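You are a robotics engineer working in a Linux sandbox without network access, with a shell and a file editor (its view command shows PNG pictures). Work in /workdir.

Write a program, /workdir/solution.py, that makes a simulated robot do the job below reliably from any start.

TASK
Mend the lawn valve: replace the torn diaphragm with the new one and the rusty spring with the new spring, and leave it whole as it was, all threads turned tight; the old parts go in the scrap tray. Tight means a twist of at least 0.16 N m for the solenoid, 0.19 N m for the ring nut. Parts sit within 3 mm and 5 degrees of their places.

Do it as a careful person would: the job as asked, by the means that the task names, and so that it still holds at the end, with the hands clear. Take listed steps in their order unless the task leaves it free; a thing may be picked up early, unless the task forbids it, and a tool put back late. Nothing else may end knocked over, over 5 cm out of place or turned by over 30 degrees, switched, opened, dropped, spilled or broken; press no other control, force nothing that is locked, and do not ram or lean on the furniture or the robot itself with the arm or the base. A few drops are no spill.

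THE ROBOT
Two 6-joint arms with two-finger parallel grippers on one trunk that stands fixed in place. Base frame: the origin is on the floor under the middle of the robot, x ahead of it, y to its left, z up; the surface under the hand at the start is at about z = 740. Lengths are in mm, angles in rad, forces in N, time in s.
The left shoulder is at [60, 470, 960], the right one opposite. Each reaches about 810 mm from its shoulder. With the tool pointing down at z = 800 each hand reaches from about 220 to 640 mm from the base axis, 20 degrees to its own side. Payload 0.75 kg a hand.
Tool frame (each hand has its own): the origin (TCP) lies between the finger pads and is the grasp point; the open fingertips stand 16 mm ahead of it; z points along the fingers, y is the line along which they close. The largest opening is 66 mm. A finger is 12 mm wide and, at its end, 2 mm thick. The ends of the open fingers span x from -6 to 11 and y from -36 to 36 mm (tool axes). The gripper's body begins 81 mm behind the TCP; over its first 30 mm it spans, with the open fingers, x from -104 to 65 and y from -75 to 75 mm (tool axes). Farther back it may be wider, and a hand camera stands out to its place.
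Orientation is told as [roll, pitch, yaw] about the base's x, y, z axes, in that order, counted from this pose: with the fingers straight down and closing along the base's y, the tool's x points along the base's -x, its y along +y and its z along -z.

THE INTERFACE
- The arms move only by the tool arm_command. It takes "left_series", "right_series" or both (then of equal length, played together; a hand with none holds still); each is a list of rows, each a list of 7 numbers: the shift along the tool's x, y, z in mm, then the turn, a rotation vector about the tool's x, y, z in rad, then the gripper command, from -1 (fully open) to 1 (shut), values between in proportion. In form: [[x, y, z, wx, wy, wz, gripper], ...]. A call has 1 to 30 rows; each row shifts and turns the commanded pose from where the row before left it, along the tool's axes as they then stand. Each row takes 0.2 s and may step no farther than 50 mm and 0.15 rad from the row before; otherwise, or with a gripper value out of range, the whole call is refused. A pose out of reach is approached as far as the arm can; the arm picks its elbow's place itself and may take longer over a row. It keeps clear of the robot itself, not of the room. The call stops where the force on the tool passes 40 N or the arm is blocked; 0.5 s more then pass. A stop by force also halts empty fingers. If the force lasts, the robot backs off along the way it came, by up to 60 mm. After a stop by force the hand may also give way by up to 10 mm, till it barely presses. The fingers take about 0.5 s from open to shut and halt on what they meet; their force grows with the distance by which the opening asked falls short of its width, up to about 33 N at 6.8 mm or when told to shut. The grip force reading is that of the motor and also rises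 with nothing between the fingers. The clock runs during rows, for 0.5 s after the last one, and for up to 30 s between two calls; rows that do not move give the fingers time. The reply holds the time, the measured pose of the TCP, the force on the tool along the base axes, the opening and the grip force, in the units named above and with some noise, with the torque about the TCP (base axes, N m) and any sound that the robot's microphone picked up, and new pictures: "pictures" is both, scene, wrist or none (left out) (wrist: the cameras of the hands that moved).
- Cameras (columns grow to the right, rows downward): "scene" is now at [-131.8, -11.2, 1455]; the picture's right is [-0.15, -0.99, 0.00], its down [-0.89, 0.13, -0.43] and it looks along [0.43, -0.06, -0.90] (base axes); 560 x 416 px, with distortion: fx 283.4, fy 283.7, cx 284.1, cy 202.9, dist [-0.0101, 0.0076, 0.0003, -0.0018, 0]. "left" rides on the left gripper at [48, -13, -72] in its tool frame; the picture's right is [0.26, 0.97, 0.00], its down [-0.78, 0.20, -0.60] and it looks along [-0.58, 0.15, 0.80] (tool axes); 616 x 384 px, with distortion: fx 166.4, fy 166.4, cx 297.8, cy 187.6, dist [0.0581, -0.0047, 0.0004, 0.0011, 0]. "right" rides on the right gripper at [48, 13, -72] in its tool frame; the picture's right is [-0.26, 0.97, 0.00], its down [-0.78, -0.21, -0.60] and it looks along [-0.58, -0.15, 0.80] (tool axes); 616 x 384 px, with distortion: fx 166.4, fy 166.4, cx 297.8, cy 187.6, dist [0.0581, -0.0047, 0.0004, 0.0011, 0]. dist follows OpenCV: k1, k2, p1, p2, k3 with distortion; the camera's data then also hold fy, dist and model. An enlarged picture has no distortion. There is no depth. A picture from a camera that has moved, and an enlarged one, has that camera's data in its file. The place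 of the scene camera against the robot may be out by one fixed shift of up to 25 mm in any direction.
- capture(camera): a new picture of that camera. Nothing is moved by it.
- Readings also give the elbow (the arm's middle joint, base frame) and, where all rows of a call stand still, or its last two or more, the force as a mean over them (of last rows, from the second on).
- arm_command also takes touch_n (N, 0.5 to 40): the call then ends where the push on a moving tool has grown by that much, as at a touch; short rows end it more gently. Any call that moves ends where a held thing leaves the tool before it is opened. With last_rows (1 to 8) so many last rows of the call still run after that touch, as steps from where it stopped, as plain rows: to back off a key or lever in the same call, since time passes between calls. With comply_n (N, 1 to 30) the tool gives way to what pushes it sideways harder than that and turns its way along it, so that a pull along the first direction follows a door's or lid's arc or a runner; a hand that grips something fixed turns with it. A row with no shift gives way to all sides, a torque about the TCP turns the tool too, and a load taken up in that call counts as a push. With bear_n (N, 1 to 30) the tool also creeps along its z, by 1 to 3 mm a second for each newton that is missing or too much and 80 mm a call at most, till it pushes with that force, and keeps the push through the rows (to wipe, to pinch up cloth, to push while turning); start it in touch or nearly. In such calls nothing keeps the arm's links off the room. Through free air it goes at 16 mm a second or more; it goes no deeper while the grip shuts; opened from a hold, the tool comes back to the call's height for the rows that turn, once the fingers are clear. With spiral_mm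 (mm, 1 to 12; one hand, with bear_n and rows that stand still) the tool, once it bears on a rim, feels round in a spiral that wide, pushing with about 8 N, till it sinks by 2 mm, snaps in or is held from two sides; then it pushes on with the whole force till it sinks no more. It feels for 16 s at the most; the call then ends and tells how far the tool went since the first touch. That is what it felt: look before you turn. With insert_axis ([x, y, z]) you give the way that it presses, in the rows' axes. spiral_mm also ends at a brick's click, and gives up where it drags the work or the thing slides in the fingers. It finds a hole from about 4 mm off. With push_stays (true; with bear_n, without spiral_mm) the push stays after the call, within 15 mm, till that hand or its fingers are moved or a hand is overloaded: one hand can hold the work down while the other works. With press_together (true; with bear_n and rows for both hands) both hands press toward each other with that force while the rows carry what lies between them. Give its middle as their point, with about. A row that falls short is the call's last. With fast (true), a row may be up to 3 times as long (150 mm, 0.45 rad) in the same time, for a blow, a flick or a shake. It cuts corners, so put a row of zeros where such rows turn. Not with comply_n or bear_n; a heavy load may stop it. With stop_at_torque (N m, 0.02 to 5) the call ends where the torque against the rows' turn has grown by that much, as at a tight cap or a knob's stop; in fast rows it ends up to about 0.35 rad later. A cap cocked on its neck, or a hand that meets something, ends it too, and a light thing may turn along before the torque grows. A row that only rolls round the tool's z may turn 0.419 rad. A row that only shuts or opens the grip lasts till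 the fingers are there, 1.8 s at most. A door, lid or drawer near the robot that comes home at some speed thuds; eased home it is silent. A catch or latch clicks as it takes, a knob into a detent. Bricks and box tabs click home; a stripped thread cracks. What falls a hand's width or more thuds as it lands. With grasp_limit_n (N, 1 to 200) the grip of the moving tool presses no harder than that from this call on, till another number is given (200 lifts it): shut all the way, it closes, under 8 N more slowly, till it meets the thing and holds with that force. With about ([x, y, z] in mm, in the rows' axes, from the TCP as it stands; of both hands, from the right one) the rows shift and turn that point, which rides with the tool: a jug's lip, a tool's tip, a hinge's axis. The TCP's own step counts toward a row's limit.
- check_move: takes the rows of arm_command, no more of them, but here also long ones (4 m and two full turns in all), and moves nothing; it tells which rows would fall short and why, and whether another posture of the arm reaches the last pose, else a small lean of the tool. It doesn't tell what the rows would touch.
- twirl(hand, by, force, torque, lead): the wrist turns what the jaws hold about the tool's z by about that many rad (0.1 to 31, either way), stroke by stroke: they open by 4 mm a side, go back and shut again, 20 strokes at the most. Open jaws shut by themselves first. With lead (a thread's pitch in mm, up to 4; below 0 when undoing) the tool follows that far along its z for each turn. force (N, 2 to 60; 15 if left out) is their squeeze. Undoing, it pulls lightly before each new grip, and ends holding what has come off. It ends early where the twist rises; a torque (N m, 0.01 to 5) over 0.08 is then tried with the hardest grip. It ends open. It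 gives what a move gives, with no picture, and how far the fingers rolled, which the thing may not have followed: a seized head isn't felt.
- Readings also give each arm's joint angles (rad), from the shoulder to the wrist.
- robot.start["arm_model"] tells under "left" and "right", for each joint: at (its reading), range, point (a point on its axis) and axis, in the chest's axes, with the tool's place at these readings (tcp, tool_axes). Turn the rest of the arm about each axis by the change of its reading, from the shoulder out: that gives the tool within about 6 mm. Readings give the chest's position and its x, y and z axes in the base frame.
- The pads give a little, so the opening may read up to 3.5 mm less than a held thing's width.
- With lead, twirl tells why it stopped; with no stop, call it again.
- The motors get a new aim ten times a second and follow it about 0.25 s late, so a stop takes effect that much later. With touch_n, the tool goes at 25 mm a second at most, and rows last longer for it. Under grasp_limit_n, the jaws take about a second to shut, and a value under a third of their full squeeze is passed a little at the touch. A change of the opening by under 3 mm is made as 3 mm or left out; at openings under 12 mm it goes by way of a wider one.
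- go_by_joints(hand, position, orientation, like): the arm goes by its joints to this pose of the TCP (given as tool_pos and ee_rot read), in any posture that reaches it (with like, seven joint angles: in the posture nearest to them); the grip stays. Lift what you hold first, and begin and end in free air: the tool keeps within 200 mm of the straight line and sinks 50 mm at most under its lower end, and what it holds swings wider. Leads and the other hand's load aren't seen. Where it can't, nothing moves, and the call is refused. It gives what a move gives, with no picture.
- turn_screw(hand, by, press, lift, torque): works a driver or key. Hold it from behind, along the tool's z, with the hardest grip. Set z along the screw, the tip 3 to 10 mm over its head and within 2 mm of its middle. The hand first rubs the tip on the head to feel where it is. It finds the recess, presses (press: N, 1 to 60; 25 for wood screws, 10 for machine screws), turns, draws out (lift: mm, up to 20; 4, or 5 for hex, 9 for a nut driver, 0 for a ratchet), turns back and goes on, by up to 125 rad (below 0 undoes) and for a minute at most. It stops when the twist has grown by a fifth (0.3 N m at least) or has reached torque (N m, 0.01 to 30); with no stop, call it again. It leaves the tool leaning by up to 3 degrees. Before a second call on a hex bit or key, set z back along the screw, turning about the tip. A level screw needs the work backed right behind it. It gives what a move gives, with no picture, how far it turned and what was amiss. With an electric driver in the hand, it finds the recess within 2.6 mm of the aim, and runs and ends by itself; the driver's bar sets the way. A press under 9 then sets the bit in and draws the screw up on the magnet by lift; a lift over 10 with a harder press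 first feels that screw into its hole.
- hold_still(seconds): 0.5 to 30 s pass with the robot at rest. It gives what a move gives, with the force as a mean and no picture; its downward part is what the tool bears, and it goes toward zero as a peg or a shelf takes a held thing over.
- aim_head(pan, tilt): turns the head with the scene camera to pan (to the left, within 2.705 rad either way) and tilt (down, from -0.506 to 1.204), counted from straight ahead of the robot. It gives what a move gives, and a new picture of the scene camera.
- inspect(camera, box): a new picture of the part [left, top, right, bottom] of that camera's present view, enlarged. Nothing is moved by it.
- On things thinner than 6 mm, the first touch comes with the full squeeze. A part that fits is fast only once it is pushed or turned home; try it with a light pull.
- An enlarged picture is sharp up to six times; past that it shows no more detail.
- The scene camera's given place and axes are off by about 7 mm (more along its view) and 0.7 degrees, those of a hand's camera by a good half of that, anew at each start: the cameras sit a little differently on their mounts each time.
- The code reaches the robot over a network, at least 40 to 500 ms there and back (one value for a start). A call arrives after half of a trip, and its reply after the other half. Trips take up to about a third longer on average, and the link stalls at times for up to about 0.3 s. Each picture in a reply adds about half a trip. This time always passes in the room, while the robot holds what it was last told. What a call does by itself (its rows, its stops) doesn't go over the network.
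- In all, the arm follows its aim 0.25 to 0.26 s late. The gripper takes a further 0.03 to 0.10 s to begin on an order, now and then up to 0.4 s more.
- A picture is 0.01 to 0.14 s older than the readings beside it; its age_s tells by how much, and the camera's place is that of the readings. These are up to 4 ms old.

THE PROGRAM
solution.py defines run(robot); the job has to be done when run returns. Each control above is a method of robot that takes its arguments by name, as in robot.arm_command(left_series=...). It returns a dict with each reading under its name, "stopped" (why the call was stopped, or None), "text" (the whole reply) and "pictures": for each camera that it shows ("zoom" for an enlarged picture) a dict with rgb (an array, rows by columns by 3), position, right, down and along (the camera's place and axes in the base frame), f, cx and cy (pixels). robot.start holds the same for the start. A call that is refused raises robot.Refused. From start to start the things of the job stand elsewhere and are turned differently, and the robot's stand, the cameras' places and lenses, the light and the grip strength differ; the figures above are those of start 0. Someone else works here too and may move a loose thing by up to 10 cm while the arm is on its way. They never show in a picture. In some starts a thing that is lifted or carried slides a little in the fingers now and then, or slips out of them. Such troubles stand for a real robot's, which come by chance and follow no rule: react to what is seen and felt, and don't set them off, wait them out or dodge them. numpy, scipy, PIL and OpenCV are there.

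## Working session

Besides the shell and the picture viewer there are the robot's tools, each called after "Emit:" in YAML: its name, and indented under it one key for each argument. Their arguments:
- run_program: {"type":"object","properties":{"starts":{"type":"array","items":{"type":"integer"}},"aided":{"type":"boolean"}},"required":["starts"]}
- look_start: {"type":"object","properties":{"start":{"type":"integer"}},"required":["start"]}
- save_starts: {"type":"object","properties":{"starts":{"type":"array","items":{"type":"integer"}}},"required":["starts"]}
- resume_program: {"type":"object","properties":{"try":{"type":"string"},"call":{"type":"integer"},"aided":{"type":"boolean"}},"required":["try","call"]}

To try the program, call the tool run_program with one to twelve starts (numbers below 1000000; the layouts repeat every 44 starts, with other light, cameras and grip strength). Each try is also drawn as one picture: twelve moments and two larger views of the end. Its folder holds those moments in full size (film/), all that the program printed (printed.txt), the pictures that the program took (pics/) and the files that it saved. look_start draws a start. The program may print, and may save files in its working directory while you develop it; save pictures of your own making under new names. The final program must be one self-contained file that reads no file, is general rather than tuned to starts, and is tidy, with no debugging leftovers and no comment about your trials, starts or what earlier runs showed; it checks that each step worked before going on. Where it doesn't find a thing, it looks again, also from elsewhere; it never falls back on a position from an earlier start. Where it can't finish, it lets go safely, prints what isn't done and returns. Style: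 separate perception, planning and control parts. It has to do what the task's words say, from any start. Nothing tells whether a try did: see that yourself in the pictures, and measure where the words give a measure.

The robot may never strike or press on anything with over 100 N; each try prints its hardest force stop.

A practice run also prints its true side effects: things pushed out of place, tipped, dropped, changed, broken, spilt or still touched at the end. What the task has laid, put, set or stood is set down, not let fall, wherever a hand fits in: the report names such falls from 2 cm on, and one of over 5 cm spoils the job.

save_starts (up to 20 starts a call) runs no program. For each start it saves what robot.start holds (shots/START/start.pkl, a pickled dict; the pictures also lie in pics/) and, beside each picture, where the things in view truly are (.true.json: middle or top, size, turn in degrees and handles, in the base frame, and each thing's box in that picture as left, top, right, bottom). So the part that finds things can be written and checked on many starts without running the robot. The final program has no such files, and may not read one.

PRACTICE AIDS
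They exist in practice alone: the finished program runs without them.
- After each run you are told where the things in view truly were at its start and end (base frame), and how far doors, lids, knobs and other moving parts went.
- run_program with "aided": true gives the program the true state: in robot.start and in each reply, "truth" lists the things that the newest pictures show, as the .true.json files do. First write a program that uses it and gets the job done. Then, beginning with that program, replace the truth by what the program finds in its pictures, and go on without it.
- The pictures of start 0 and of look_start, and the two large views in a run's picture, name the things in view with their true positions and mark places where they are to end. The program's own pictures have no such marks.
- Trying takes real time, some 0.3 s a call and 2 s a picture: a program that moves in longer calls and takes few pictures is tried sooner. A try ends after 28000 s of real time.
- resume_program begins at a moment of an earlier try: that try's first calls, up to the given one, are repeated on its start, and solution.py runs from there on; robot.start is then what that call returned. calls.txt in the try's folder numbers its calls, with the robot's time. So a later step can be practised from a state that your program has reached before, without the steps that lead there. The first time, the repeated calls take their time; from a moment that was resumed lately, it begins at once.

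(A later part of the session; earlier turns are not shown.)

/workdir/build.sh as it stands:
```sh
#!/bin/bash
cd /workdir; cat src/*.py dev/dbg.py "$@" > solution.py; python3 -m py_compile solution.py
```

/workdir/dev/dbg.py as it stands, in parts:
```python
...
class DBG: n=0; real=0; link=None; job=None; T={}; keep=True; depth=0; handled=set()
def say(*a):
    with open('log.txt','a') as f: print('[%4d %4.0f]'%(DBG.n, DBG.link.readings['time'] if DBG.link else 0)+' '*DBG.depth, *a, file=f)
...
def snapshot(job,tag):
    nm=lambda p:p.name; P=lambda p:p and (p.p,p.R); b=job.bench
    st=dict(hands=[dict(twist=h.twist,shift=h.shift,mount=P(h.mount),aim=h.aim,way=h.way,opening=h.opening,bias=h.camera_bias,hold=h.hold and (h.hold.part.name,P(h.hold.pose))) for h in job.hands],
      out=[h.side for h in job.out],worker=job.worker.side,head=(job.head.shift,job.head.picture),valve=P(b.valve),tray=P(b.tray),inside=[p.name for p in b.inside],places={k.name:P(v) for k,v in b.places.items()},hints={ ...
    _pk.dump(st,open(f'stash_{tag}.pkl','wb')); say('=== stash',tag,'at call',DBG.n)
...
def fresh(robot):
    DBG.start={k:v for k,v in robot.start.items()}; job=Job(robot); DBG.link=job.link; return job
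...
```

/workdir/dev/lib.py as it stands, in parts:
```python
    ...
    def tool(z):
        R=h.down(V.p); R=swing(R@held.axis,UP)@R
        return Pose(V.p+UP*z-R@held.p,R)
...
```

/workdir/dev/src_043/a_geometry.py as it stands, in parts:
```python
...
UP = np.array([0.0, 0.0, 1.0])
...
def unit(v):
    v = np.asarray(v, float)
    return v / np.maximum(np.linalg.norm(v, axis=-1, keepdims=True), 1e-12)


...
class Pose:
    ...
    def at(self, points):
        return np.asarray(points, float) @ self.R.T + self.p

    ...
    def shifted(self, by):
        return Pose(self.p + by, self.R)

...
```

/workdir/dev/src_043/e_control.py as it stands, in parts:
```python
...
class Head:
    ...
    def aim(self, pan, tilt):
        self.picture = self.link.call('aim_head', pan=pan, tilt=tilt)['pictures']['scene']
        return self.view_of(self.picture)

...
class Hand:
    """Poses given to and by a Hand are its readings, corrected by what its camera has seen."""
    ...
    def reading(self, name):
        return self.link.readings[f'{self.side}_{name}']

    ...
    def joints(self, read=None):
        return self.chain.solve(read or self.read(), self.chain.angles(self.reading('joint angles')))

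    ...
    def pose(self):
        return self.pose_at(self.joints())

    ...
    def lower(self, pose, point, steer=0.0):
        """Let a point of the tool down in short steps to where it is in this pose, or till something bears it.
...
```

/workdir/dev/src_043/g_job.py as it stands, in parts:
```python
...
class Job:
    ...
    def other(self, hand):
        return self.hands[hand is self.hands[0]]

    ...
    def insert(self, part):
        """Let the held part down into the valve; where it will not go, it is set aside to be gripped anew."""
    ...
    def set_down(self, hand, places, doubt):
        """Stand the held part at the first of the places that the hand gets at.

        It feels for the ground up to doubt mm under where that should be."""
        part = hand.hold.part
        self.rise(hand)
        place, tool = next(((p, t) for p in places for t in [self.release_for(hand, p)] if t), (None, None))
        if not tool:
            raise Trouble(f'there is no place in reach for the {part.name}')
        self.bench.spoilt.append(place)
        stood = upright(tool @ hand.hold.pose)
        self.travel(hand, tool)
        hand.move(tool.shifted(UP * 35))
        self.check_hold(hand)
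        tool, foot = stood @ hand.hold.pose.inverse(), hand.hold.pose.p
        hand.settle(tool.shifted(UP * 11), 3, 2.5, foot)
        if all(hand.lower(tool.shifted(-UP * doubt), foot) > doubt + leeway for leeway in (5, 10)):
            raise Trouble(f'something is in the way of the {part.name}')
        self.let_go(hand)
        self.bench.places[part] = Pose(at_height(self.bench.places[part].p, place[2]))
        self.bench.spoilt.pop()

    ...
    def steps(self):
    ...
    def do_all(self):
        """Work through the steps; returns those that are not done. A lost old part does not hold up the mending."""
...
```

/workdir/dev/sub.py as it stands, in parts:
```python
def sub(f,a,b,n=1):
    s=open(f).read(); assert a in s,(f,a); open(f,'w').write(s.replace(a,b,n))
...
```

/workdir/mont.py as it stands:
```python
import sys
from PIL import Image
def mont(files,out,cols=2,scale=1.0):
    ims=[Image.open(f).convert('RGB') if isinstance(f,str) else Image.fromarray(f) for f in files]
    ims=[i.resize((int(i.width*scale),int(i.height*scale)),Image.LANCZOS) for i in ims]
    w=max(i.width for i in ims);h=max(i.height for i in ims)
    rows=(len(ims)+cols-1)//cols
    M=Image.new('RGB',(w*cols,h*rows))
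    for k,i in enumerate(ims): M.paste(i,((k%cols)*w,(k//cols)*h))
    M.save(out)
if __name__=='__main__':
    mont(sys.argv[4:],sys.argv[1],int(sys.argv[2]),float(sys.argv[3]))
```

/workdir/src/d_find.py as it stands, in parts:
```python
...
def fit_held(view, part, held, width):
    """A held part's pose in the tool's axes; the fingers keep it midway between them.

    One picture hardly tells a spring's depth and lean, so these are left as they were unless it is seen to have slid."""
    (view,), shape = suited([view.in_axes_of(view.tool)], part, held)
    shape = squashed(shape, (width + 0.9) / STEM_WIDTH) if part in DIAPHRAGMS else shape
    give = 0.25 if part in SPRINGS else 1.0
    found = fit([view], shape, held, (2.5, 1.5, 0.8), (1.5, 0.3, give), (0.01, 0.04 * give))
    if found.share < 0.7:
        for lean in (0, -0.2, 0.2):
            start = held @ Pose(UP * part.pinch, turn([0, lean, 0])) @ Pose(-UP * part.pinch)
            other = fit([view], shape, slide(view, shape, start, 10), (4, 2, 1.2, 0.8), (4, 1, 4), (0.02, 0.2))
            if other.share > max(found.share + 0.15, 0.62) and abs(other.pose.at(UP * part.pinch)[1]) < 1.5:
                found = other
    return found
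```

```bash
cd /workdir && cat src/e_control.py; cat dev/dbg.py dev/r0.py dev/r1.py
```

```text
# ======================================================================== control: one arm with its hand and camera

DECK_EDGE = 185.0
DECK = block([-400, -720, 0], [DECK_EDGE, 720, 830])     # the robot's own body
PAD = np.array([2.0, 0.0, 11.0])                         # the point of the tool that a grip is centred on
Hold = namedtuple('Hold', 'part pose')             # a part in the fingers, with its pose in the tool's axes


class Trouble(Exception):
    """A step did not work."""


class Lost(Trouble):
    """A part cannot be found anywhere."""


class Slip(Trouble):
    """A part has left the fingers above this place."""

    def __init__(self, part, place):
        super().__init__(f'the {part.name} slipped out of the fingers')
        self.part, self.place = part, place


class Chain:
    """Kinematics of one arm as its motors read it: waist, shoulder, elbow, forearm, wrist pitch, wrist roll.

    The arms are mirror images; sense makes their joints count alike."""
    JOINTS = [0, 1, 3, 4, 5, 6]

    def __init__(self, model, chest):
        mirror = np.sign(model['axis'][0][2])
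        self.sense = np.array([mirror, 1, 1, mirror, 1, -mirror])
        self.zero = self.angles(model['at'])
        self.limits = np.sort(np.array(model['range'])[self.JOINTS] * self.sense[:, None])
        self.points = chest.at(np.array(model['point'])[self.JOINTS])
        self.axes = unit(np.array(model['axis'])[self.JOINTS] * self.sense[:, None]) @ chest.R.T
        u, _, v = np.linalg.svd(np.array(model['tool_axes']).T)
        self.tool = chest @ Pose(model['tcp'], u @ v)
        self.shoulder = self.points[1]
        self.span = norm(self.points[2] - self.shoulder) + norm(self.points[4] - self.points[2])
        self.hand = norm(self.tool.p - self.points[4])

    def angles(self, readings):
        return np.array(readings)[self.JOINTS] * self.sense

    def forward(self, q):
        """The tool's pose and the joints' axes and points."""
        link, axes, points = Pose(np.zeros(3)), [], []
        for axis, point, rotation in zip(self.axes, self.points, turn(self.axes * (q - self.zero)[:, None])):
            axes.append(link.R @ axis)
            points.append(link.at(point))
            link = link @ Pose(point - rotation @ point, rotation)
        return link @ self.tool, np.array(axes), np.array(points)

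    def jacobian(self, q):
        tool, axes, points = self.forward(q)
        return np.hstack([np.cross(axes, tool.p - points), axes]).T

    def solve(self, goal, q, pose_at=None):
        """The joint angles near q that bring the tool (or what pose_at makes of the angles) to the goal."""
        scale = np.array([1, 1, 1, 200, 200, 200.0])
        for _ in range(50):
            pose = pose_at(q) if pose_at else self.forward(q)[0]
            miss = np.r_[goal.p - pose.p, turn_vector(goal.R @ pose.R.T)] * scale
            slope = self.jacobian(q) * scale[:, None]
            step = np.linalg.solve(slope.T @ slope + 4 * np.eye(6), slope.T @ miss)
            q = q + step * min(1.0, 0.3 / max(np.abs(step).max(), 1e-9))
            q[2] = max(q[2], 0.22)
            if np.abs(step).max() < 2e-5:
                break
        return q


class Link:
    """The robot, with its latest readings."""

    def __init__(self, robot):
        self.robot, self.readings = robot, robot.start

    def call(self, name, **arguments):
        reply = getattr(self.robot, name)(**arguments)
        if 'left_tool_pos' in reply:
            self.readings = reply
        return reply


class Head:
    """The scene camera; shift is the error of its place."""

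    def __init__(self, link):
        self.link, self.shift = link, np.zeros(3)
        self.picture = link.readings['pictures']['scene']

    def view_of(self, picture):
        view = View(picture, camera_pose(picture).shifted(self.shift))
        view.blockers = [DECK]
        return view

    def aim(self, pan, tilt):
        self.picture = self.link.call('aim_head', pan=pan, tilt=tilt)['pictures']['scene']
        return self.view_of(self.picture)

    def look(self, points, margin=2):
        box = box_around(self.view_of(self.picture), points, margin)
        return self.view_of(self.link.call('inspect', camera='scene', box=box)['pictures']['zoom'])


class Hand:
    """Poses given to and by a Hand are its readings, corrected by what its camera has seen."""
    # How far a joint's aim has to turn back before the joint follows, and how far it may lead the joint.
    SLACK = np.array([0.006, 0.022, 0.009, 0.005, 0.006, 0.009])
    LEAD = np.array([[-0.018, -0.05, -0.02, -0.03, -0.025, -0.025], [0.018, 0.022, 0.035, 0.03, 0.025, 0.025]])
    SPARE_REACH = 20.0     # nearer than this to its full stretch the arm cannot be steered finely
    ROLL_END = 2.75        # of the wrist's strokes

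    def __init__(self, link, side):
        self.link, self.side = link, side
        start = link.readings
        self.chain = Chain(start['arm_model'][side], Pose(start['chest position'], np.array(start['chest axes']).T))
        self.raw_camera = start['pictures'][side]
        s = 1 if side == 'left' else -1
        self.nominal_mount = camera_pose({
            'position': [48.3, -12.8 * s, -72.4], 'right': [0.256 * s, 0.9667, 0],
            'down': [-0.7757, 0.2055 * s, -0.5968], 'along': [-0.5768, 0.1528 * s, 0.8024]})
        self.mount = self.nominal_mount
        self.camera_bias = self.read().p - (camera_pose(self.raw_camera) @ self.mount.inverse()).p
        self.twist = np.zeros(2)       # error of the read orientation about the forearm and the wrist's pitch axis
        self.shift = np.zeros(3)       # error of the read place
        self.opening = OPEN
        self.hold = None
        self.resync()

    # ---- state

    def reading(self, name):
        return self.link.readings[f'{self.side}_{name}']

    def read(self):
        return Pose(self.reading('tool_pos'), Rotation.from_euler('xyz', self.reading('ee_rot')).as_matrix() @ TOOL_DOWN)

    @property
    def width(self):
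        return float(self.reading('gripper_width'))

    def joints(self, read=None):
        return self.chain.solve(read or self.read(), self.chain.angles(self.reading('joint angles')))

    def pose_at(self, q):
        tool, axes, _ = self.chain.forward(q)
        return Pose(tool.p + self.shift, turn(self.twist @ axes[3:5]) @ tool.R)

    def pose(self):
        return self.pose_at(self.joints())

    def resync(self):
        """Start afresh from where the arm is, after the robot has set its aim by itself."""
        self.aim, self.way = self.joints(), np.zeros(6)

    def rebase(self):
        """In free air, tell the robot the aim outright: it cuts short without notice an aim that the arm cannot follow."""
        self.resync()
        pose, like = self.chain.forward(self.aim)[0], np.zeros(7)
        like[Chain.JOINTS] = self.aim * self.chain.sense
        try:
            self.link.call('go_by_joints', hand=self.side, position=pose.p.tolist(), like=like.tolist(),
                           orientation=Rotation.from_matrix(pose.R @ TOOL_DOWN).as_euler('xyz').tolist())
        except self.link.robot.Refused:
            pass

    def level_by(self, axis):
        """Correct the read orientation so that a direction, seen in a thing that stands upright, points up."""
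        axes = self.chain.forward(self.joints())[1][3:5]
        self.twist = self.twist + np.linalg.solve(axes[:, :2].T, turn_vector(swing(axis, UP))[:2])

    # ---- reach

    @property
    def shoulder(self):
        return self.chain.shoulder + self.shift

    def bearing(self, place):
        return float(np.arctan2(*(np.asarray(place) - self.shoulder)[1::-1]))

    def down(self, place, roll=0.0):
        """The tool pointing down at a place, the camera toward the shoulder unless rolled."""
        return Pose(place, pointing_down(self.bearing(place) + roll))

    def spare_reach(self, pose):
        outward = heading(self.bearing(pose.p))
        error = turn(self.twist @ [outward, np.cross(UP, outward)])
        return self.chain.span - norm(pose.p - self.chain.hand * error.T @ pose.axis - self.shoulder) - self.SPARE_REACH

    def within_reach(self, pose, point=PAD):
        """The pose, leaned outward about a point of the tool as little as the arm's length demands."""
        pivot, across = pose.at(point), np.cross(heading(self.bearing(pose.p)), UP)
        for lean in np.arange(0, 1.0, 0.005):
            rotation = turn(across * lean)
            leaned = Pose(pivot + rotation @ (pose.p - pivot), rotation @ pose.R)
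            if self.spare_reach(leaned) > 0:
                return leaned
        raise Trouble(f'the {self.side} hand cannot reach {np.round(pose.p)}')

    def joints_for(self, pose):
        q = self.joints()
        q[0] += wrap(self.bearing(pose.p) - self.bearing(self.pose_at(q).p))
        q = self.chain.solve(pose, q, self.pose_at)
        q[5] = wrap(q[5])
        return np.clip(q, self.chain.limits[:, 0] + 0.02, self.chain.limits[:, 1] - 0.02)

    def can_take(self, *poses):
        """Whether the arm gets through these poses in an easy posture, clear of the robot's own body."""
        rows, last = [], self.aim
        for pose in map(self.within_reach, poses):
            q = self.joints_for(pose)
            if norm(self.pose_at(q).p - pose.p) > 2 or abs(q[3]) > 1.4 or q[4] < 0.2 or abs(q[5]) > self.ROLL_END + 0.2:
                return False
            rows, last = rows + self.rows_between(last, q, 150, 0.9), q
        return 'every row is in reach' in self.link.call('check_move', **{f'{self.side}_series': rows[:30]})

    # ---- moving

    def send(self, rows, may_stop=False, give=35, **options):
        for first in range(0, len(rows), 30):
            stopped = self.link.call('arm_command', **{f'{self.side}_series': rows[first:first + 30]}, **options)['stopped']
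            if first + 30 >= len(rows) and norm(self.chain.forward(self.aim)[0].p - self.read().p) > give:
                stopped = stopped or 'it fell short'
            if stopped:
                self.resync()
            if self.hold and self.width < self.hold.part.width - 5:
                part, self.hold = self.hold.part, None
                raise Slip(part, self.pose().p)
            if stopped and not may_stop:
                raise Trouble(f'the {self.side} arm was stopped: {stopped}')
            if stopped:
                return False
        return True

    def row(self, shift=(0, 0, 0), rotation=(0, 0, 0)):
        return [float(v) for v in (*shift, *rotation, np.clip(1 - 2 * self.opening / OPEN, -1, 1))]

    def rows_between(self, first, second, step, turn_step):
        """Rows along the straight line between the poses at two sets of joint angles."""
        start, end = self.chain.forward(first)[0], self.chain.forward(second)[0]
        turned = max(norm(turn_vector(start.R.T @ end.R)), 1.2 * abs(second[5] - first[5]), np.abs(second - first).max())
        count = int(max(norm(end.p - start.p) / step, turned / turn_step)) + 1
        rows, last = [], start
        for part in np.arange(1, count + 1) / count:
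            pose = Pose(start.p + part * (end.p - start.p), self.chain.forward(first + part * (second - first))[0].R)
            rows.append(self.row(last.local(pose.p), turn_vector(last.R.T @ pose.R)))
            last = pose
        return rows

    def rows_to(self, aim, step=30.0):
        rows, self.aim = self.rows_between(self.aim, aim, step, min(0.12, step / 150)), aim
        return rows

    def nudge(self, change, least=0.0015, step=30.0):
        """Turn the joints by so much from where they are, taking up each one's slack."""
        q, moving = self.joints(), np.abs(change) > least
        way = np.where(moving, np.sign(change), self.way)
        aim = q + np.clip(self.aim - q + (way - self.way) * self.SLACK / 2, *self.LEAD) + change * moving
        aim[2] = max(aim[2], 0.26)
        self.way = way
        self.send(self.rows_to(aim, step))

    def move(self, pose, step=30.0):
        self.nudge(self.joints_for(self.within_reach(pose)) - self.joints(), step=step)

    def roll(self, by, rate=0.4, **options):
        """Turn the tool about its own z, with the last joint alone."""
        count = int(abs(by) / rate) + 1
        self.aim = self.aim - [0, 0, 0, 0, 0, by]
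        return self.send([self.row(rotation=(0, 0, by / count))] * count, **options)

    def roll_to(self, angle):
        self.roll(self.aim[5] - angle)

    def screw_home(self, torque, step, end=-ROLL_END):
        """Turn what the fingers grip slowly till it is this tight or the wrist is at the end; tells whether it is tight."""
        while True:
            for _ in range(8):
                self.roll(step)
                if -self.pose().axis @ self.reading('moment') > torque:
                    return True
            if self.aim[5] < end + 0.05:
                return False
            self.roll(min(1.45, self.aim[5] - end), 0.05, may_stop=True, stop_at_torque=0.15)

    def trim(self, miss, point):
        """Shift a point of the tool a little on the level with the wrist, whose joints stick least."""
        q = self.joints()
        _, axes, points = self.chain.forward(q)
        slope = np.cross(axes[3:5], self.pose_at(q).at(point) - self.shift - points[3:5])[:, :2].T
        self.nudge(np.r_[0, 0, 0, np.linalg.solve(slope, miss[:2]), 0], 0.0012, 10)

    def settle(self, pose, across=0.7, along=1.5, point=PAD):
        """Bring a point of the tool to where it is in this pose, within these bounds on the level and in height."""
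        pose = self.within_reach(pose, point)
        goal, wanted = self.joints_for(pose), pose.at(point)
        for attempt in range(18):
            now, ease = self.pose(), max(1.0, attempt / 7)
            miss = (wanted - now.at(point)) / ease
            placed = abs(miss[2]) < along and angle_between(pose.axis, now.axis) < 0.025 * ease
            if placed and norm(miss[:2]) < across:
                return
            if self.reading('contact_force')[2] > 20:
                raise Trouble(f'something is in the way of the {self.side} hand')
            if placed and norm(miss[:2]) < 4:
                self.trim(miss * ease, point)
            else:
                self.nudge(goal - self.joints(), 0.003, 12)
        raise Trouble(f'the {self.side} hand did not get within {np.round(wanted - self.pose().at(point), 1)} mm of its place')

    def lower(self, pose, point, steer=0.0):
        """Let a point of the tool down in short steps to where it is in this pose, or till something bears it.

        The wrist keeps it finely over that place for the first steer mm. Returns how far above it the point has stayed."""
        wanted, start, owed = pose.at(point), self.pose().at(point)[2], 0.0
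        free_lead = self.aim - self.joints()
        for _ in range(40):
            before = self.pose().at(point)
            if before[2] - wanted[2] < 0.7 or owed > 6.5:
                break
            if start - before[2] < steer and owed < 3 and apart(before, wanted) > 0.9:
                self.trim(wanted - before, point)
            here, step = self.pose(), min(3.0, before[2] - wanted[2] + 1)
            aside = (wanted - here.at(point)) * [1, 1, 0]
            aside = unit(aside) * np.clip(norm(aside) - 0.8, 0, 2.5)
            if owed < 1.5:
                free_lead = self.aim - self.joints()
            self.nudge(self.joints_for(self.within_reach(here.shifted(aside - UP * step), point)) - self.joints(), 0.0005, 10)
            owed = max(0.0, 0.8 * owed + step - (here.at(point) - self.pose().at(point))[2])
        if owed > 3:
            self.send(self.rows_to(self.joints() + free_lead, 10))
        return self.pose().at(point)[2] - wanted[2]

    def draw(self, by, point):
        """Slide what the fingers grip along the bench, however far the soft arm gives before it follows; then slacken."""
        start, lead = self.pose(), self.aim - self.joints()
        for pulled in np.arange(5, norm(by) + 70, 5):
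            if (self.pose().at(point) - start.at(point)) @ unit(by) > norm(by) - 3:
                break
            self.send(self.rows_to(self.joints_for(start.shifted(unit(by) * pulled)) + lead, 10), give=90)
        moved = start.shifted((self.pose().at(point) - start.at(point)) * [1, 1, 0])
        self.send(self.rows_to(self.joints_for(moved) + lead, 10))

    def grip(self, opening, force=None):
        """Move the fingers, with each joint's aim taken back to the middle of its slack, where it does not creep."""
        aim, self.way = self.aim - self.way * self.SLACK / 2, np.zeros(6)
        rows = self.rows_to(aim)
        self.opening = opening
        self.send(rows + [self.row()] * 2, **({'grasp_limit_n': force} if force else {}))
        return self.width

    # ---- seeing

    def look(self, points=None, margin=2):
        """A picture from the hand's camera: all it sees, or an enlargement of the part that holds these points."""
        if points is None:
            picture = self.link.call('capture', camera=self.side)['pictures'][self.side]
        else:
            box = box_around(View(self.raw_camera, self.pose() @ self.mount), points, margin)
            picture = self.link.call('inspect', camera=self.side, box=box)['pictures']['zoom']
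        view = View(picture)
        view.joints = self.joints((view.camera @ self.nominal_mount.inverse()).shifted(self.camera_bias))
        return self.place_view(view)

    def place_view(self, view):
        """Set where one of its pictures was taken from, by all that the hand knows of its errors now."""
        view.tool = self.pose_at(view.joints)
        view.camera = view.tool @ self.mount
        view.blockers = [hull.placed(view.tool) for hull in finger_hulls(self.width)] + [DECK]
        return view

    def calibrate(self):
        """Find how the camera sits on its mount from where it sees the fingertips."""
        view = self.look(self.pose().at(finger_shape(self.width)(None).points), margin=18)
        view.blockers = []
        found = fit_fingers(view, view.tool, self.width)
        if found.share > 0.85:
            self.mount = found.pose.inverse() @ view.camera
        return found.share > 0.85

    def sight_in(self, seen, true):
        """Turn the camera about the fingertips so that what it saw at one point of the tool's axes lies at another."""
        tips = UP * FINGER_END
        rotation = swing(seen - tips, true - tips)
        self.mount = Pose(tips - rotation @ tips, rotation) @ self.mount


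def box_around(view, points, margin):
    """The part of a picture that holds the points, no smaller than what can be enlarged sharply."""
    pixels = view.project(points).reshape(-1, 2).clip(0, view.size - 1)
    low, high = pixels.min(0) - margin, pixels.max(0) + margin
    half = np.minimum(np.maximum((high - low) / 2, view.size / 12), view.size / 2)
    middle = ((low + high) / 2).clip(half, view.size - half)
    return [int(round(v)) for v in (*(middle - half), *(middle + half))]


# ---- development hooks
import pickle as _pk, os as _os, time as _time, traceback as _tb
from PIL import Image as _Im
np.set_printoptions(precision=1, suppress=True, linewidth=200)
class DBG: n=0; real=0; link=None; job=None; T={}; keep=True; depth=0; handled=set()
def say(*a):
    with open('log.txt','a') as f: print('[%4d %4.0f]'%(DBG.n, DBG.link.readings['time'] if DBG.link else 0)+' '*DBG.depth, *a, file=f)
_call=Link.call
def _c(self,name,**kw):
    DBG.link=self; DBG.n+=1
    DBG.real+=name!='check_move'
    try: r=_call(self,name,**kw)
    except Exception as e: say('REFUSED',name,str(e)[:200]); raise
    if r.get('stopped'): say('STOPPED',name,r['stopped'])
    for l in r.get('text','').split('\n'):
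        if 'heard' in l: say('SOUND',l)
    if name=='check_move' and 'every row is in reach' not in r: say('check_move:',r['text'][r['text'].find('('):][:70].replace('\n',' '))
    for t in r.get('truth',[]) or []:
        if 'centre' in t:
            k=t['name']
            if k in ('diffuser','orange plug','orange lead'): continue
            o=DBG.T.get(k); job=DBG.job
            if o and job and job.bench and norm(np.subtract(o['centre'],t['centre'])[:2])>6 and k not in DBG.handled and k not in ('solenoid','ring nut'): say('MOVED',k,o['centre'],t['centre'],'last seen at',o['n'])
            DBG.handled.discard(k); t=dict(t,n=DBG.n); DBG.T[k]=t
    if DBG.job and DBG.job.holder(): DBG.handled.add({'bonnet':'valve bonnet'}.get(DBG.job.holder().hold.part.name,DBG.job.holder().hold.part.name))
    return r
Link.call=_c
def T(name):
    t=DBG.T.get({'bonnet':'valve bonnet','valve':'lawn valve body'}.get(name,name))
    return 'T%s y%s t%s'%([int(x) for x in t['centre']],t.get('yaw'),t.get('tilt')) if t else ''
def tl(axis): return np.degrees(turn_vector(swing(UP,axis))[:2])
def state(h,tag=''):
    p=h.pose(); say(tag,h.side,p.p,'tilt',tl(-p.axis),'w',h.width,h.reading('grip_force'),'F',np.array(h.reading('contact_force')),'M',h.reading('moment'),'lag',((h.aim-h.joints())*1000).round().astype(int),'q6 %.2f'%h.joints()[5])
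def keep(view,name,items=(),scale=1):
    if not DBG.keep: return
    im=view.rgb.copy()
    for shape,pose in items:
        for p in trace(view,shape,pose)[1]: cv2.circle(im,tuple(np.round(p*16).astype(int)),14,(255,0,255),-1,cv2.LINE_AA,4)
    name=name.replace(' ','_'); k=0
    while _os.path.exists(f'z_{DBG.n:04d}_{name}{k}.jpg'): k+=1
    _Im.fromarray(im).save(f'z_{DBG.n:04d}_{name}{k}.jpg',quality=88)
    _pk.dump(dict(rgb=cv2.imencode('.jpg',view.rgb,[1,95])[1],cam=(view.camera.p,view.camera.R),K=view.matrix,dist=view.dist,tool=(view.tool.p,view.tool.R) if hasattr(view,'tool') else None,blockers=[(b.normals,b.offsets) for b in view.blockers],poses=[(p.p,p.R) for s,p in items]),open(f'z_{DBG.n:04d}_{name}{k}.pkl','wb'))
def _wrapf(name,after):
    f=globals()[name]
    def g(*a,**k):
        r=f(*a,**k); after(r,*a,**k); return r
    globals()[name]=g
def _fp(r,views,part,guess,reach,*a):
    say('fit_part',part.name,len(views),middle_of(part,r.pose),'d',middle_of(part,r.pose)-middle_of(part,guess),'tilt',tl(r.pose.axis),'share %.2f'%r.share,r.count,T(part.name))
    for v in views: keep(v,part.name,[(part.shape,r.pose),(part.shape,guess)][:1])
def _fh(r,view,part,held,width):
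    say('fit_held',part.name,'pinch',r.pose.at(UP*part.pinch),'d',r.pose.at(UP*part.pinch)-held.at(UP*part.pinch),'lean %.1f was %.1f'%tuple(np.degrees(np.arctan2(p.axis[0],-p.axis[2])) for p in (r.pose,held)),'share %.2f'%r.share,r.count,'w',width,T(part.name))
    keep(view,'held_'+part.name,[(squashed(part.shape,(width+.9)/STEM_WIDTH) if part in DIAPHRAGMS else part.shape,view.tool@r.pose)])
def _fl(r,view,guess,reach):
    say('plate',r.pose.p,'d',(r.pose.p-guess.p)[:2],'yaw %.1f'%np.degrees(r.pose.yaw),'share %.2f'%r.share,r.count,T('valve'))
    if r.share<0.75: keep(view,'plate',[(plate_shape,r.pose)])
def _fw(r,view,guess):
    say('whole',r.pose.p,'tilt',tl(r.pose.axis),'share %.2f'%r.share,T('valve'))
    if r.share<0.75: keep(view,'whole',[(whole_valve_shape,r.pose)])
def _pl(r,bench,part,*h):
    say('places',part.name,[p[:2].astype(int).tolist() for p in r[:4]])
    im=np.dstack([bench.bare*200]*3).astype(np.uint8)
    for k,p in enumerate(r[:4]): cv2.circle(im,(int((p[1]+760)/4),int((p[0]-120)/4)),6-k,(255,0,0),-1)
    _Im.fromarray(im[::-1,::-1]).save(f'z_{DBG.n:04d}_places.png')
_wrapf('fit_part',_fp); _wrapf('fit_held',_fh); _wrapf('fit_plate',_fl); _wrapf('fit_whole_valve',_fw); _wrapf('free_places',_pl)
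def _wrapm(cls,name,after=None,quiet=False):
    f=getattr(cls,name)
    def g(self,*a,**k):
        if not quiet: say('>',name,*[getattr(x,'name',getattr(x,'side','')) for x in a])
        n=DBG.n; DBG.depth+=not quiet
        try: r=f(self,*a,**k)
        except Trouble as e:
            if not getattr(e,'said',0): e.said=1; say('TROUBLE in',name,e)
            raise
        finally: DBG.depth-=not quiet
        if after: after(self,r,DBG.n-n,*a,**k)
        return r
    setattr(cls,name,g)
for _n in ('find_in_valve','find_tray','find_valve','introduce','take_out','insert','pick','set_down','unscrew_nut','seat_nut_anew','lookouts'): _wrapm(Job,_n)
def _fs(r,views,part,seat):
    say('seated',part.name,'miss',middle_of(part,r.pose)-middle_of(part,seat),'t%.0f share %.2f'%(np.degrees(r.pose.tilt),r.share),r.count,'look',has_look(views[0],part,r.pose,True),T(part.name),T('valve'))
    for v in views: keep(v,'seated_'+part.name,[(STEMS.get(part,part.shape),r.pose)])
_wrapf('fit_in_valve',_fs)
_wrapm(Hand,'screw_home',lambda s,r,n,*a: say('screw_home',r,n,'calls Mz',s.reading('moment')[2],'w',s.width,'q6 %.2f'%s.aim[5],'undone before %.2f'%DBG.job.bench.undone),True)
_wrapm(Job,'screw_down_nut',lambda s,r,n: say('nut down, undone %.2f'%s.bench.undone),True)
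_wrapm(Job,'sight_worker',lambda s,r,n: say('sighted',s.bench.valve.p,'twist',np.degrees(s.worker.twist),'mount',s.worker.mount.p,np.degrees(turn_vector(s.worker.mount.R@s.worker.nominal_mount.R.T)),'dist %.0f'%apart(s.worker.shoulder,s.bench.valve.p)),True)
_wrapm(Job,'squeeze',lambda s,r,n,h,*a,**k: state(h,'gripped'),True)
_wrapm(Job,'best_grasp',lambda s,r,n,h,part,o: say('grasp',h.side,r and (r.p,'tilt',tl(-r.axis),'roll %.1f'%wrap(r.yaw-h.down(r.p).yaw)),'cost %.2f'%o[0][0],n,'checks'),True)
_wrapm(Hand,'lower',lambda s,r,n,pose,point,**k: (say('lowered short %.1f in %d calls, off'%(r,n),(s.pose().at(point)-pose.at(point))[:2]),state(s)),True)
_wrapm(Hand,'draw',lambda s,r,n,by,pt: state(s,'drawn by %s in %d'%(by,n)),True)
_wrapm(Hand,'settle',lambda s,r,n,*a,**k: n>8 and say('settle took',n),True)
def snapshot(job,tag):
    nm=lambda p:p.name; P=lambda p:p and (p.p,p.R); b=job.bench
    st=dict(hands=[dict(twist=h.twist,shift=h.shift,mount=P(h.mount),aim=h.aim,way=h.way,opening=h.opening,bias=h.camera_bias,hold=h.hold and (h.hold.part.name,P(h.hold.pose))) for h in job.hands],
      out=[h.side for h in job.out],worker=job.worker.side,head=(job.head.shift,job.head.picture),valve=P(b.valve),tray=P(b.tray),inside=[p.name for p in b.inside],places={k.name:P(v) for k,v in b.places.items()},hints={k.name:v for k,v in b.hints.items()},undone=b.undone,bare=(b.looks,b.sightings,b.redness),n=DBG.n,start=DBG.start)
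    _pk.dump(st,open(f'stash_{tag}.pkl','wb')); say('=== stash',tag,'at call',DBG.n)
def restore(robot,run,tag):
    st=_pk.load(open(f'/workdir/runs/{run}/stash_{tag}.pkl','rb')); DBG.start=st['start']; now=robot.start
    class R: start=st['start']
    job=Job(R); job.link.robot=robot; job.link.readings=now; DBG.link=job.link; DBG.n=st['n']
    parts={p.name:p for p in (NUT,BONNET,*SPRINGS,*DIAPHRAGMS)}
    for h,d in zip(job.hands,st['hands']):
        h.twist,h.shift,h.mount,h.aim,h.way,h.opening,h.camera_bias=d['twist'],d['shift'],Pose(*d['mount']),d['aim'],d['way'],d['opening'],d['bias']
        h.hold=d['hold'] and Hold(parts[d['hold'][0]],Pose(*d['hold'][1]))
    job.out=[h for h in job.hands if h.side in st['out']]; job.worker=[h for h in job.hands if h.side==st['worker']][0]
    job.head.shift,job.head.picture=st['head']; b=job.bench=Bench(Pose(*st['valve'])); b.tray=st['tray'] and Pose(*st['tray'])
    b.inside=[parts[n] for n in st['inside']]; b.places={parts[k]:Pose(*v) for k,v in st['places'].items()}; b.looks,b.sightings,b.redness=st['bare']; b.hints={parts[k]:v for k,v in st['hints'].items()}; b.undone=st['undone']
    return job
def play(job,first=0,last=99):
    DBG.job=job
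    try:
        for k,(name,action,*args) in enumerate(job.steps()):
            if first<=k<=last:
                say('#### step',k,name); job.see_through(action,*args); snapshot(job,k+1)
        say('steps done'); return True
    except Exception as e:
        say(_tb.format_exc()[-700:]); print('FAILED step',k,name,repr(e)[:150]); return False
def fresh(robot):
    DBG.start={k:v for k,v in robot.start.items()}; job=Job(robot); DBG.link=job.link; return job
def peek(job,tag,save=None,names=('ring nut','bonnet','valve')):
    h=job.worker; r=job.link.call('capture',camera=h.side); p=h.pose()
    say(tag,p.p,'w',h.width,'F',np.array(h.reading('contact_force')),'M',h.reading('moment'),'q6 %.3f'%h.joints()[5],'lag %.0f'%(1000*(h.aim-h.joints())[5]),*[T(n) for n in names])
    if save: _Im.fromarray(r['pictures'][h.side]['rgb']).save(save+'.png')
def run(robot):
    play(fresh(robot))
def run(robot):
    job=fresh(robot)
    if not play(job,0,3): return
    for k,part in ((4,OLD_SPRING),(5,OLD_DIAPHRAGM)):
        job.bench.forget(part,job.bench.valve.p)
        if not play(job,k,k): return
    play(job,6)
```

```bash
cd /workdir && grep -v plug runs/043_start54/log.txt | awk -F'[][ ]+' '$2>=500 && $2<=660' | cut -c1-260 | head -70
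```

```text
[ 506  537]  settle took 15
[ 511  541]  lowered short 23.1 in 5 calls, off [3. 2.]
[ 511  541]   right [410.  -18.6 852.3] tilt [1.4 0. ] w 19.4 22.3 F [ 2.9  4.1 -0.5] M [0.01, 0.02, 0.03] lag [  6 -29  32   4 -12   4] q6 -0.86
[ 515  544]  plate [403.5 -18.7 742.2] d [-1.3  1.1] yaw 92.8 share 0.99 99 T[407, -16, 775] y-86.0 t0
[ 516  544]  fit_held new spring pinch [ 3.9  0.3 10.9] d [ 0.1 -0.  -0. ] lean 1.6 was 1.5 share 0.75 53 w 18.7 T[410, -15, 923] y-108.0 t5
[ 518  546]  plate [404.8 -20.1 742.2] d [ 1.3 -1.4] yaw 92.6 share 1.00 61 T[407, -16, 775] y-86.0 t0
[ 536  561]  TROUBLE in settle the right hand did not get within [-1.3 -0.9 -8.3] mm of its place
[ 538  564] > insert new spring
[ 540  564]  plate [403.5 -19.2 742.2] d [-1.2  0.9] yaw 92.7 share 0.99 95 T[407, -16, 775] y-86.0 t0
[ 541  564]  fit_held new spring pinch [ 3.8  0.3 11. ] d [-0.1  0.   0.1] lean 2.1 was 1.6 share 0.69 54 w 18.7 T[409, -19, 908] y-107.0 t4
[ 543  566]  plate [405.  -20.1 742.2] d [ 1.5 -0.9] yaw 92.7 share 1.00 61 T[407, -16, 775] y-86.0 t0
[ 562  583]  lowered short 0.8 in 12 calls, off [-0.4 -0.1]
[ 562  583]   right [408.5 -20.7 829.9] tilt [0.5 1.4] w 18.7 20.2 F [-0.4 -0.2  4.8] M [0.07, -0.08, 0.0] lag [  4  -7 -15  -2   7  -1] q6 -0.86
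[ 564  585] > find_in_valve new spring
[ 566  586]  plate [405.2 -19.9 742.2] d [0.2 0.2] yaw 92.7 share 1.00 63 T[407, -16, 775] y-86.0 t0
[ 569  588]  seated new spring miss [-0.7 -0.8 -0.7] t4 share 0.77 128 look True T[406, -17, 816] y-107.0 t0 T[407, -16, 775] y-86.0 t0
[ 569  588] === stash 8 at call 569
[ 569  588] #### step 8 put the bonnet back
[ 569  588] > pick bonnet right
[ 570  588]  grasp right (array([ 472.3, -193.7,  798.2]), 'tilt', array([0., 0.]), 'roll -0.1') cost 0.01 1 checks
[ 577  598]  fit_part bonnet 2 [ 469.2 -195.4  780.3] d [-1.4 -0.7  1.5] tilt [-0.1  0. ] share 0.95 223 T[472, -193, 759] y-59.0 t0
[ 592  612]  settle took 10
[ 593  614]  gripped right [ 469.5 -195.   801.2] tilt [-0.4  0. ] w 26.9 32.6 F [ 6.8  4.4 -0.1] M [-0.05, 0.09, 0.08] lag [  3 -18 -13   1   7   1] q6 -0.08
[ 596  616]  fit_held bonnet pinch [-0.2 -0.1 14.4] d [-0.6 -0.1  2. ] lean 0.6 was 0.2 share 0.95 99 w 26.9 T[468, -195, 890] y-59.0 t1
[ 596  616] > insert bonnet
[ 598  619]  plate [404.1 -19.3 742.2] d [-1.1  0.6] yaw 92.7 share 0.99 78 T[407, -16, 775] y-86.0 t0
[ 599  619]  fit_held bonnet pinch [-0.4 -0.2 15.1] d [-0.1 -0.1  0.7] lean -0.1 was 0.6 share 0.97 99 w 26.9 T[406, -15, 894] y-86.0 t5
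[ 601  620]  plate [405.  -19.6 742.2] d [ 0.9 -0.3] yaw 92.7 share 1.00 72 T[407, -16, 775] y-86.0 t0
[ 619  635]  TROUBLE in settle the right hand did not get within [-0.7 -1.5  2.1] mm of its place
[ 621  637] > insert bonnet
[ 623  638]  plate [404.5 -18.7 742.2] d [-0.4  1. ] yaw 92.7 share 1.00 80 T[407, -16, 775] y-86.0 t0
[ 624  638]  fit_held bonnet pinch [-0.7 -0.2 15.4] d [-0.3 -0.   0.4] lean 2.4 was -0.1 share 0.96 97 w 26.9 T[408, -15, 880] y-86.0 t6
[ 626  639]  plate [404.3 -20.  742.2] d [-0.2 -1.3] yaw 92.7 share 1.00 68 T[407, -16, 775] y-86.0 t0
[ 634  647]  lowered short -1.1 in 7 calls, off [ 0.9 -0.1]
[ 634  647]   right [404.1 -22.  864.6] tilt [1.2 1.4] w 26.9 33.5 F [3.5 5.5 3.4] M [-0.09, 0.04, -0.06] lag [ -1  -7 -18   2  11   3] q6 -0.86
[ 636  650] > find_in_valve bonnet
[ 638  651]  plate [403.9 -19.1 742.2] d [-0.5  0.9] yaw 92.7 share 0.99 95 T[407, -16, 775] y-86.0 t0
[ 641  652]  seated bonnet miss [ 0.4 -0.2 -1. ] t0 share 0.97 227 look True T[407, -16, 823] y-86.0 t0 T[407, -16, 775] y-86.0 t0
[ 641  652] === stash 9 at call 641
[ 641  652] #### step 9 screw the ring nut tight
[ 643  657] plate [403.6 -19.4 742.2] d [-0.3 -0.3] yaw 92.7 share 0.98 95 T[407, -16, 775] y-86.0 t0
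[ 645  659] plate [404.9 -20.5 742.2] d [ 1.3 -1.1] yaw 92.6 share 1.00 62 T[407, -16, 775] y-86.0 t0
[ 658  673] gripped right [404.2 -20.6 832.4] tilt [-0.4 -0.2] w 57.8 32.6 F [-2.6 -3.3  0.1] M [-0.02, -0.1, 0.0] lag [  0 -22 -13   5   9   0] q6 2.75
```

```bash
cd /workdir && grep -v plug runs/043_start71/log.txt | awk -F'[][ ]+' '$2>=395 && $2<=480' | cut -c1-260 | head -70
```

```text
[ 395  420]  grasp left (array([481.1, 199.4, 767.4]), 'tilt', array([ -2.2, -10.5]), 'roll 0.1') cost 0.20 3 checks
[ 401  428]  fit_part new spring 2 [494.8 214.4 755. ] d [13.2 14.6  0.2] tilt [-6.9 -1.7] share 0.61 124 T[490, 212, 751] y-29.0 t0
[ 401  428] > pick new spring right
[ 402  428]  grasp left (array([496.1, 214.8, 767.6]), 'tilt', array([-6.9, -1.7]), 'roll -0.0') cost 0.12 1 checks
[ 407  434]  fit_part new spring 2 [493.2 215.  755.3] d [-1.6  0.6  0.4] tilt [-0.1 -0.4] share 0.75 128 T[490, 212, 751] y-29.0 t0
[ 407  434] > pick new spring right
[ 408  434]  grasp left (array([494.7, 213.8, 767.9]), 'tilt', array([-0.1, -0.4]), 'roll -0.1') cost 0.02 1 checks
[ 413  440]  fit_part new spring 2 [493.4 215.5 755.5] d [0.2 0.5 0.2] tilt [-0.4 -0.1] share 0.80 128 T[490, 212, 751] y-29.0 t0
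[ 420  448]  gripped left [495.4 214.5 768.8] tilt [ 0.1 -0.5] w 19.0 21.3 F [ 3.6 -1.4  0.4] M [0.08, 0.01, -0.1] lag [ 3 -6  5 14 -8 10] q6 -0.12
[ 423  450]  fit_held new spring pinch [ 2.2 -0.3 11.7] d [-0.1 -0.3  0. ] lean 0.3 was 0.0 share 0.79 53 w 19.0 T[487, 214, 913] y-28.0 t1
[ 423  450] places new spring [[272, 68], [344, -8]]
[ 423  450] > set_down left  
[ 427  455]  fit_held new spring pinch [ 5.5 -1.4  6.8] d [ 3.4 -1.1 -4.9] lean 9.6 was 0.3 share 0.92 49 w 19.0 T[268, 57, 782] y-81.0 t1
[ 432  459]  lowered short 20.1 in 4 calls, off [ 2.3 -0.8]
[ 432  459]   left [276.1  60.5 770.2] tilt [10.   3.2] w 18.7 21.9 F [-3.   8.1  1.4] M [-0.08, -0.06, -0.04] lag [-4 13 -5  3 -6  9] q6 -0.44
[ 436  463]  lowered short 20.0 in 4 calls, off [ 2.3 -1.1]
[ 436  463]   left [276.1  60.3 770.1] tilt [9.7 3.1] w 18.7 21.4 F [-1.3  4.4  1.8] M [-0.06, -0.05, -0.01] lag [-3 13 -5  3 -6  9] q6 -0.44
[ 436  463]  TROUBLE in set_down something is in the way of the new spring
[ 438  465] places new spring [[344, -8], [300, 44], [252, 40]]
[ 438  465] > set_down left  
[ 442  470]  fit_held new spring pinch [ 5.6 -1.4  6.7] d [ 0.1  0.  -0.1] lean 8.9 was 9.6 share 0.88 49 w 18.7 T[340, -12, 775] y-8.0 t10
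[ 447  474]  lowered short 19.4 in 4 calls, off [ 1.  -0.4]
[ 447  474]   left [352.1  -8.7 769.3] tilt [-0.3 10.7] w 18.7 21.8 F [-8.7 12.5  8.7] M [-0.11, 0.01, 0.0] lag [ 3 -2 -4 -1 -8 -6] q6 0.68
[ 451  477]  lowered short 19.4 in 4 calls, off [ 1.4 -0.9]
[ 451  477]   left [352.6  -9.2 769.3] tilt [-0.2 10.8] w 18.7 22.0 F [-8.3 13.3 10.4] M [-0.03, -0.04, -0.01] lag [  3  -6   2   0 -13  -6] q6 0.68
[ 451  477]  TROUBLE in set_down something is in the way of the new spring
[ 453  480] places new spring [[300, 44], [316, 16], [252, 40], [332, -40]]
[ 453  480] > set_down left  
[ 457  484]  fit_held new spring pinch [ 5.5 -1.3  6.5] d [-0.1  0.1 -0.1] lean 8.5 was 8.9 share 0.80 49 w 18.7 T[296, 37, 781] y-53.0 t8
[ 463  489]  lowered short 18.3 in 5 calls, off [-0.3 -0.8]
[ 463  489]   left [304.2  38.5 768.3] tilt [5.3 7.2] w 18.7 21.0 F [-2.4  2.8  6.8] M [0.0, -0.1, 0.05] lag [-1 -9  3 -6 -5 -9] q6 -0.04
[ 467  492]  lowered short 18.3 in 4 calls, off [-0.3 -1. ]
[ 467  492]   left [304.3  38.3 768.3] tilt [5.3 7.3] w 18.7 21.6 F [ 2.5 -3.9  7.6] M [0.03, -0.13, 0.04] lag [-1 -9  3 -5 -5 -8] q6 -0.04
[ 469  495] > pick new spring right
[ 472  499]  grasp right (array([300.7,  44.7, 764.4]), 'tilt', array([0., 0.]), 'roll -0.1') cost 0.01 3 checks
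[ 478  508]  fit_part new spring 2 [294.1  38.1 752.5] d [-5.7 -4.9  0.6] tilt [0.2 0.2] share 0.84 128 T[294, 36, 751] y-54.0 t0
[ 478  508] > pick new spring right
[ 479  508]  grasp right (array([294.9,  39.9, 765. ]), 'tilt', array([0.2, 0.2]), 'roll 0.0') cost 0.01 1 checks
```

```bash
cd /workdir && ls runs/043_start71/z_04{23,27,42}* && python3 mont.py /tmp/m.png 3 1 runs/043_start71/z_0423_held*.jpg runs/043_start71/z_0427_held*.jpg runs/043_start71/z_0442_held*.jpg; grep -v plug runs/043_start54/log.txt | awk -F'[][ ]+' '$2>=470 && $2<=512' | cut -c1-260 | head -30
```

```text
runs/043_start71/z_0423_held_new_spring0.jpg
runs/043_start71/z_0423_held_new_spring0.pkl
runs/043_start71/z_0423_places.png
runs/043_start71/z_0427_held_new_spring0.jpg
runs/043_start71/z_0427_held_new_spring0.pkl
runs/043_start71/z_0442_held_new_spring0.jpg
runs/043_start71/z_0442_held_new_spring0.pkl
[ 480  516]  settle took 12
[ 484  520]  lowered short 24.8 in 4 calls, off [4.1 3.6]
[ 484  520]   right [412.3 -17.  854.1] tilt [1.3 0.3] w 19.4 22.7 F [-6.8 -9.9 -1. ] M [0.04, 0.02, 0.08] lag [  5 -25  39   6 -22   6] q6 -0.87
[ 488  522]  plate [403.2 -19.  742.2] d [-1.6  1. ] yaw 92.8 share 0.97 96 T[407, -16, 775] y-86.0 t0
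[ 489  522]  fit_held new spring pinch [ 3.8  0.3 11. ] d [ 0.2  0.1 -0.1] lean 1.5 was 1.6 share 0.76 55 w 19.4 T[409, -14, 922] y-121.0 t6
[ 491  524]  plate [404.8 -19.8 742.2] d [ 1.6 -0.8] yaw 92.7 share 1.00 68 T[407, -16, 775] y-86.0 t0
[ 506  537]  settle took 15
[ 511  541]  lowered short 23.1 in 5 calls, off [3. 2.]
[ 511  541]   right [410.  -18.6 852.3] tilt [1.4 0. ] w 19.4 22.3 F [ 2.9  4.1 -0.5] M [0.01, 0.02, 0.03] lag [  6 -29  32   4 -12   4] q6 -0.86
```

View /tmp/m.png

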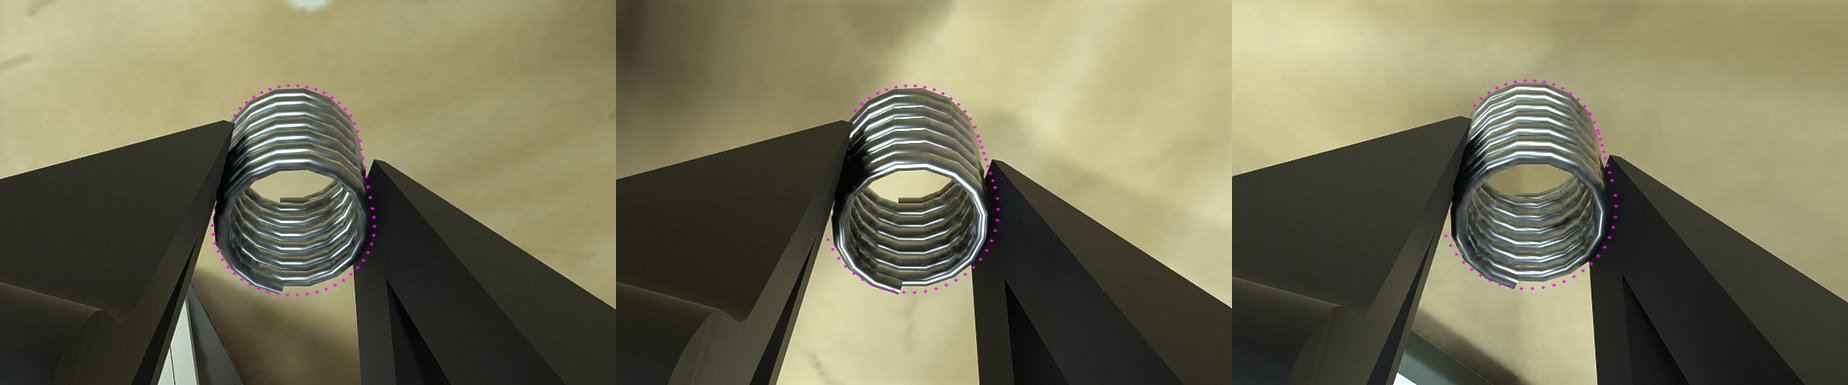

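```bash
cd /workdir && cat dev/sub.py
python3 - <<'E'
import sys; sys.path.insert(0,'dev')
from sub import *
sub(D,"""            if other.share > max(found.share + 0.15, 0.62) and abs(other.pose.at(UP * part.pinch)[1]) < 1.5:
                found = other
""","""            pinch = other.pose.at(UP * part.pinch)
            sight = unit(pinch - view.camera.p)
            plausible = abs(pinch[1]) < 1.5 and (pinch - held.at(UP * part.pinch)) @ sight > -10 * give
            if plausible and other.share > max(found.share + 0.15, 0.62):
                found = other
""")
sub(G,"""        if all(hand.lower(tool.shifted(-UP * doubt), foot) > doubt + leeway for leeway in (5, 10)):""",
"""        if all(hand.lower(tool.shifted(-UP * doubt), foot) > doubt + leeway for leeway in (5, 8 + 2 * len(self.bench.spoilt))):""")
E
cat > dev/r2.py <<'E'
_NUD=[]
_nudge=Hand.nudge
def _n2(self,change,least=0.0015,step=30.0):
    import sys
    rec=dict(n=DBG.n,side=self.side,q0=self.joints(),aim0=self.aim.copy(),way0=self.way.copy(),change=np.array(change),by=sys._getframe(1).f_code.co_name,hold=bool(self.hold),opening=self.opening)
    try: _nudge(self,change,least,step)
    finally:
        rec.update(q1=self.joints(),aim1=self.aim.copy(),way1=self.way.copy(),F=self.reading('contact_force')); _NUD.append(rec)
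        if len(_NUD)%20==0: _pk.dump(_NUD,open('nudges.pkl','wb'))
Hand.nudge=_n2
_see=Job.see_through
def _s2(self,step,*a):
    k=[i for i,(n,s,*b) in enumerate(self.steps()) if s==step and tuple(b)==a][0]
    say('#### step',k,self.steps()[k][0]); _see(self,step,*a); snapshot(self,k+1)
Job.see_through=_s2
def run(robot):
    job=DBG.job=fresh(robot)
    try: not_done=job.do_all()
    except Exception: say(_tb.format_exc()[-900:]); print('CRASH',_tb.format_exc()[-300:]); return
    finally: _pk.dump(_NUD,open('nudges.pkl','wb'))
    say('not done',not_done); print('not done',not_done)
E
./build.sh dev/r2.py; head -c 1500 runs/043_start54/calls.txt
```

```text
def sub(f,a,b,n=1):
    s=open(f).read(); assert a in s,(f,a); open(f,'w').write(s.replace(a,b,n))
def between(f,a,b,new):
    s=open(f).read(); i=s.index(a); j=s.index(b,i) if b else len(s); open(f,'w').write(s[:i]+new+s[j:])
A,B,C,D,E,F,G=['/workdir/src/'+n for n in ('a_geometry.py','b_fit.py','c_shapes.py','d_find.py','e_control.py','f_plan.py','g_job.py')]
DBGF='/workdir/dev/dbg.py'
1 2.2 s arm_command
2 4.6 s arm_command
3 5.8 s aim_head
4 6.0 s inspect
5 9.4 s arm_command
6 10.2 s arm_command
7 10.3 s inspect
8 10.5 s inspect
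9 11.5 s arm_command
10 11.6 s capture
11 13.5 s arm_command
12 13.6 s capture
13 16.7 s arm_command
14 16.8 s capture
15 22.8 s arm_command
16 25.9 s arm_command
17 26.7 s arm_command
18 26.8 s inspect
19 27.1 s inspect
20 28.1 s arm_command
21 28.1 s capture
22 30.1 s arm_command
23 30.2 s capture
24 33.1 s arm_command
25 33.2 s capture
26 38.1 s arm_command
27 39.2 s aim_head
28 39.4 s inspect
29 39.5 s inspect
30 39.6 s inspect
31 41.1 s aim_head
32 41.3 s inspect
33 41.4 s inspect
34 41.6 s inspect
35 41.9 s inspect
36 43.1 s aim_head
37 43.3 s inspect
38 43.4 s inspect
39 43.6 s inspect
40 44.0 s inspect
41 47.3 s arm_command
42 47.4 s inspect
43 48.3 s arm_command
44 49.1 s arm_command
45 49.2 s inspect
46 51.5 s arm_command
47 51.6 s inspect
48 52.5 s arm_command
49 59.1 s arm_command
50 60.1 s arm_command
51 60.2 s inspect
52 61.5 s arm_command
53 61.6 s inspect
54 63.3 s arm_command
55 64.1 s arm_command
56 64.9 s arm_command
57 65.7 s arm_command
58 66.6 s arm_command
59 67.4 s arm_command
60 68.4 s arm_command
61 69.2 s arm_command
62 70.0 s arm_command
63 70.8 s arm_command
64 72.0 s arm_command
65 72.8 s arm_command
66 73.6 s arm_command
67 74.4 s arm_command
68 75.2 s arm_command
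69 77.1 s arm_command
70 80.6 s arm_command
71 82.0 s arm_command
72 83.2 s arm_command
73 85.8 s arm_command
74 85.8 s inspect
75 87.5 s 
```

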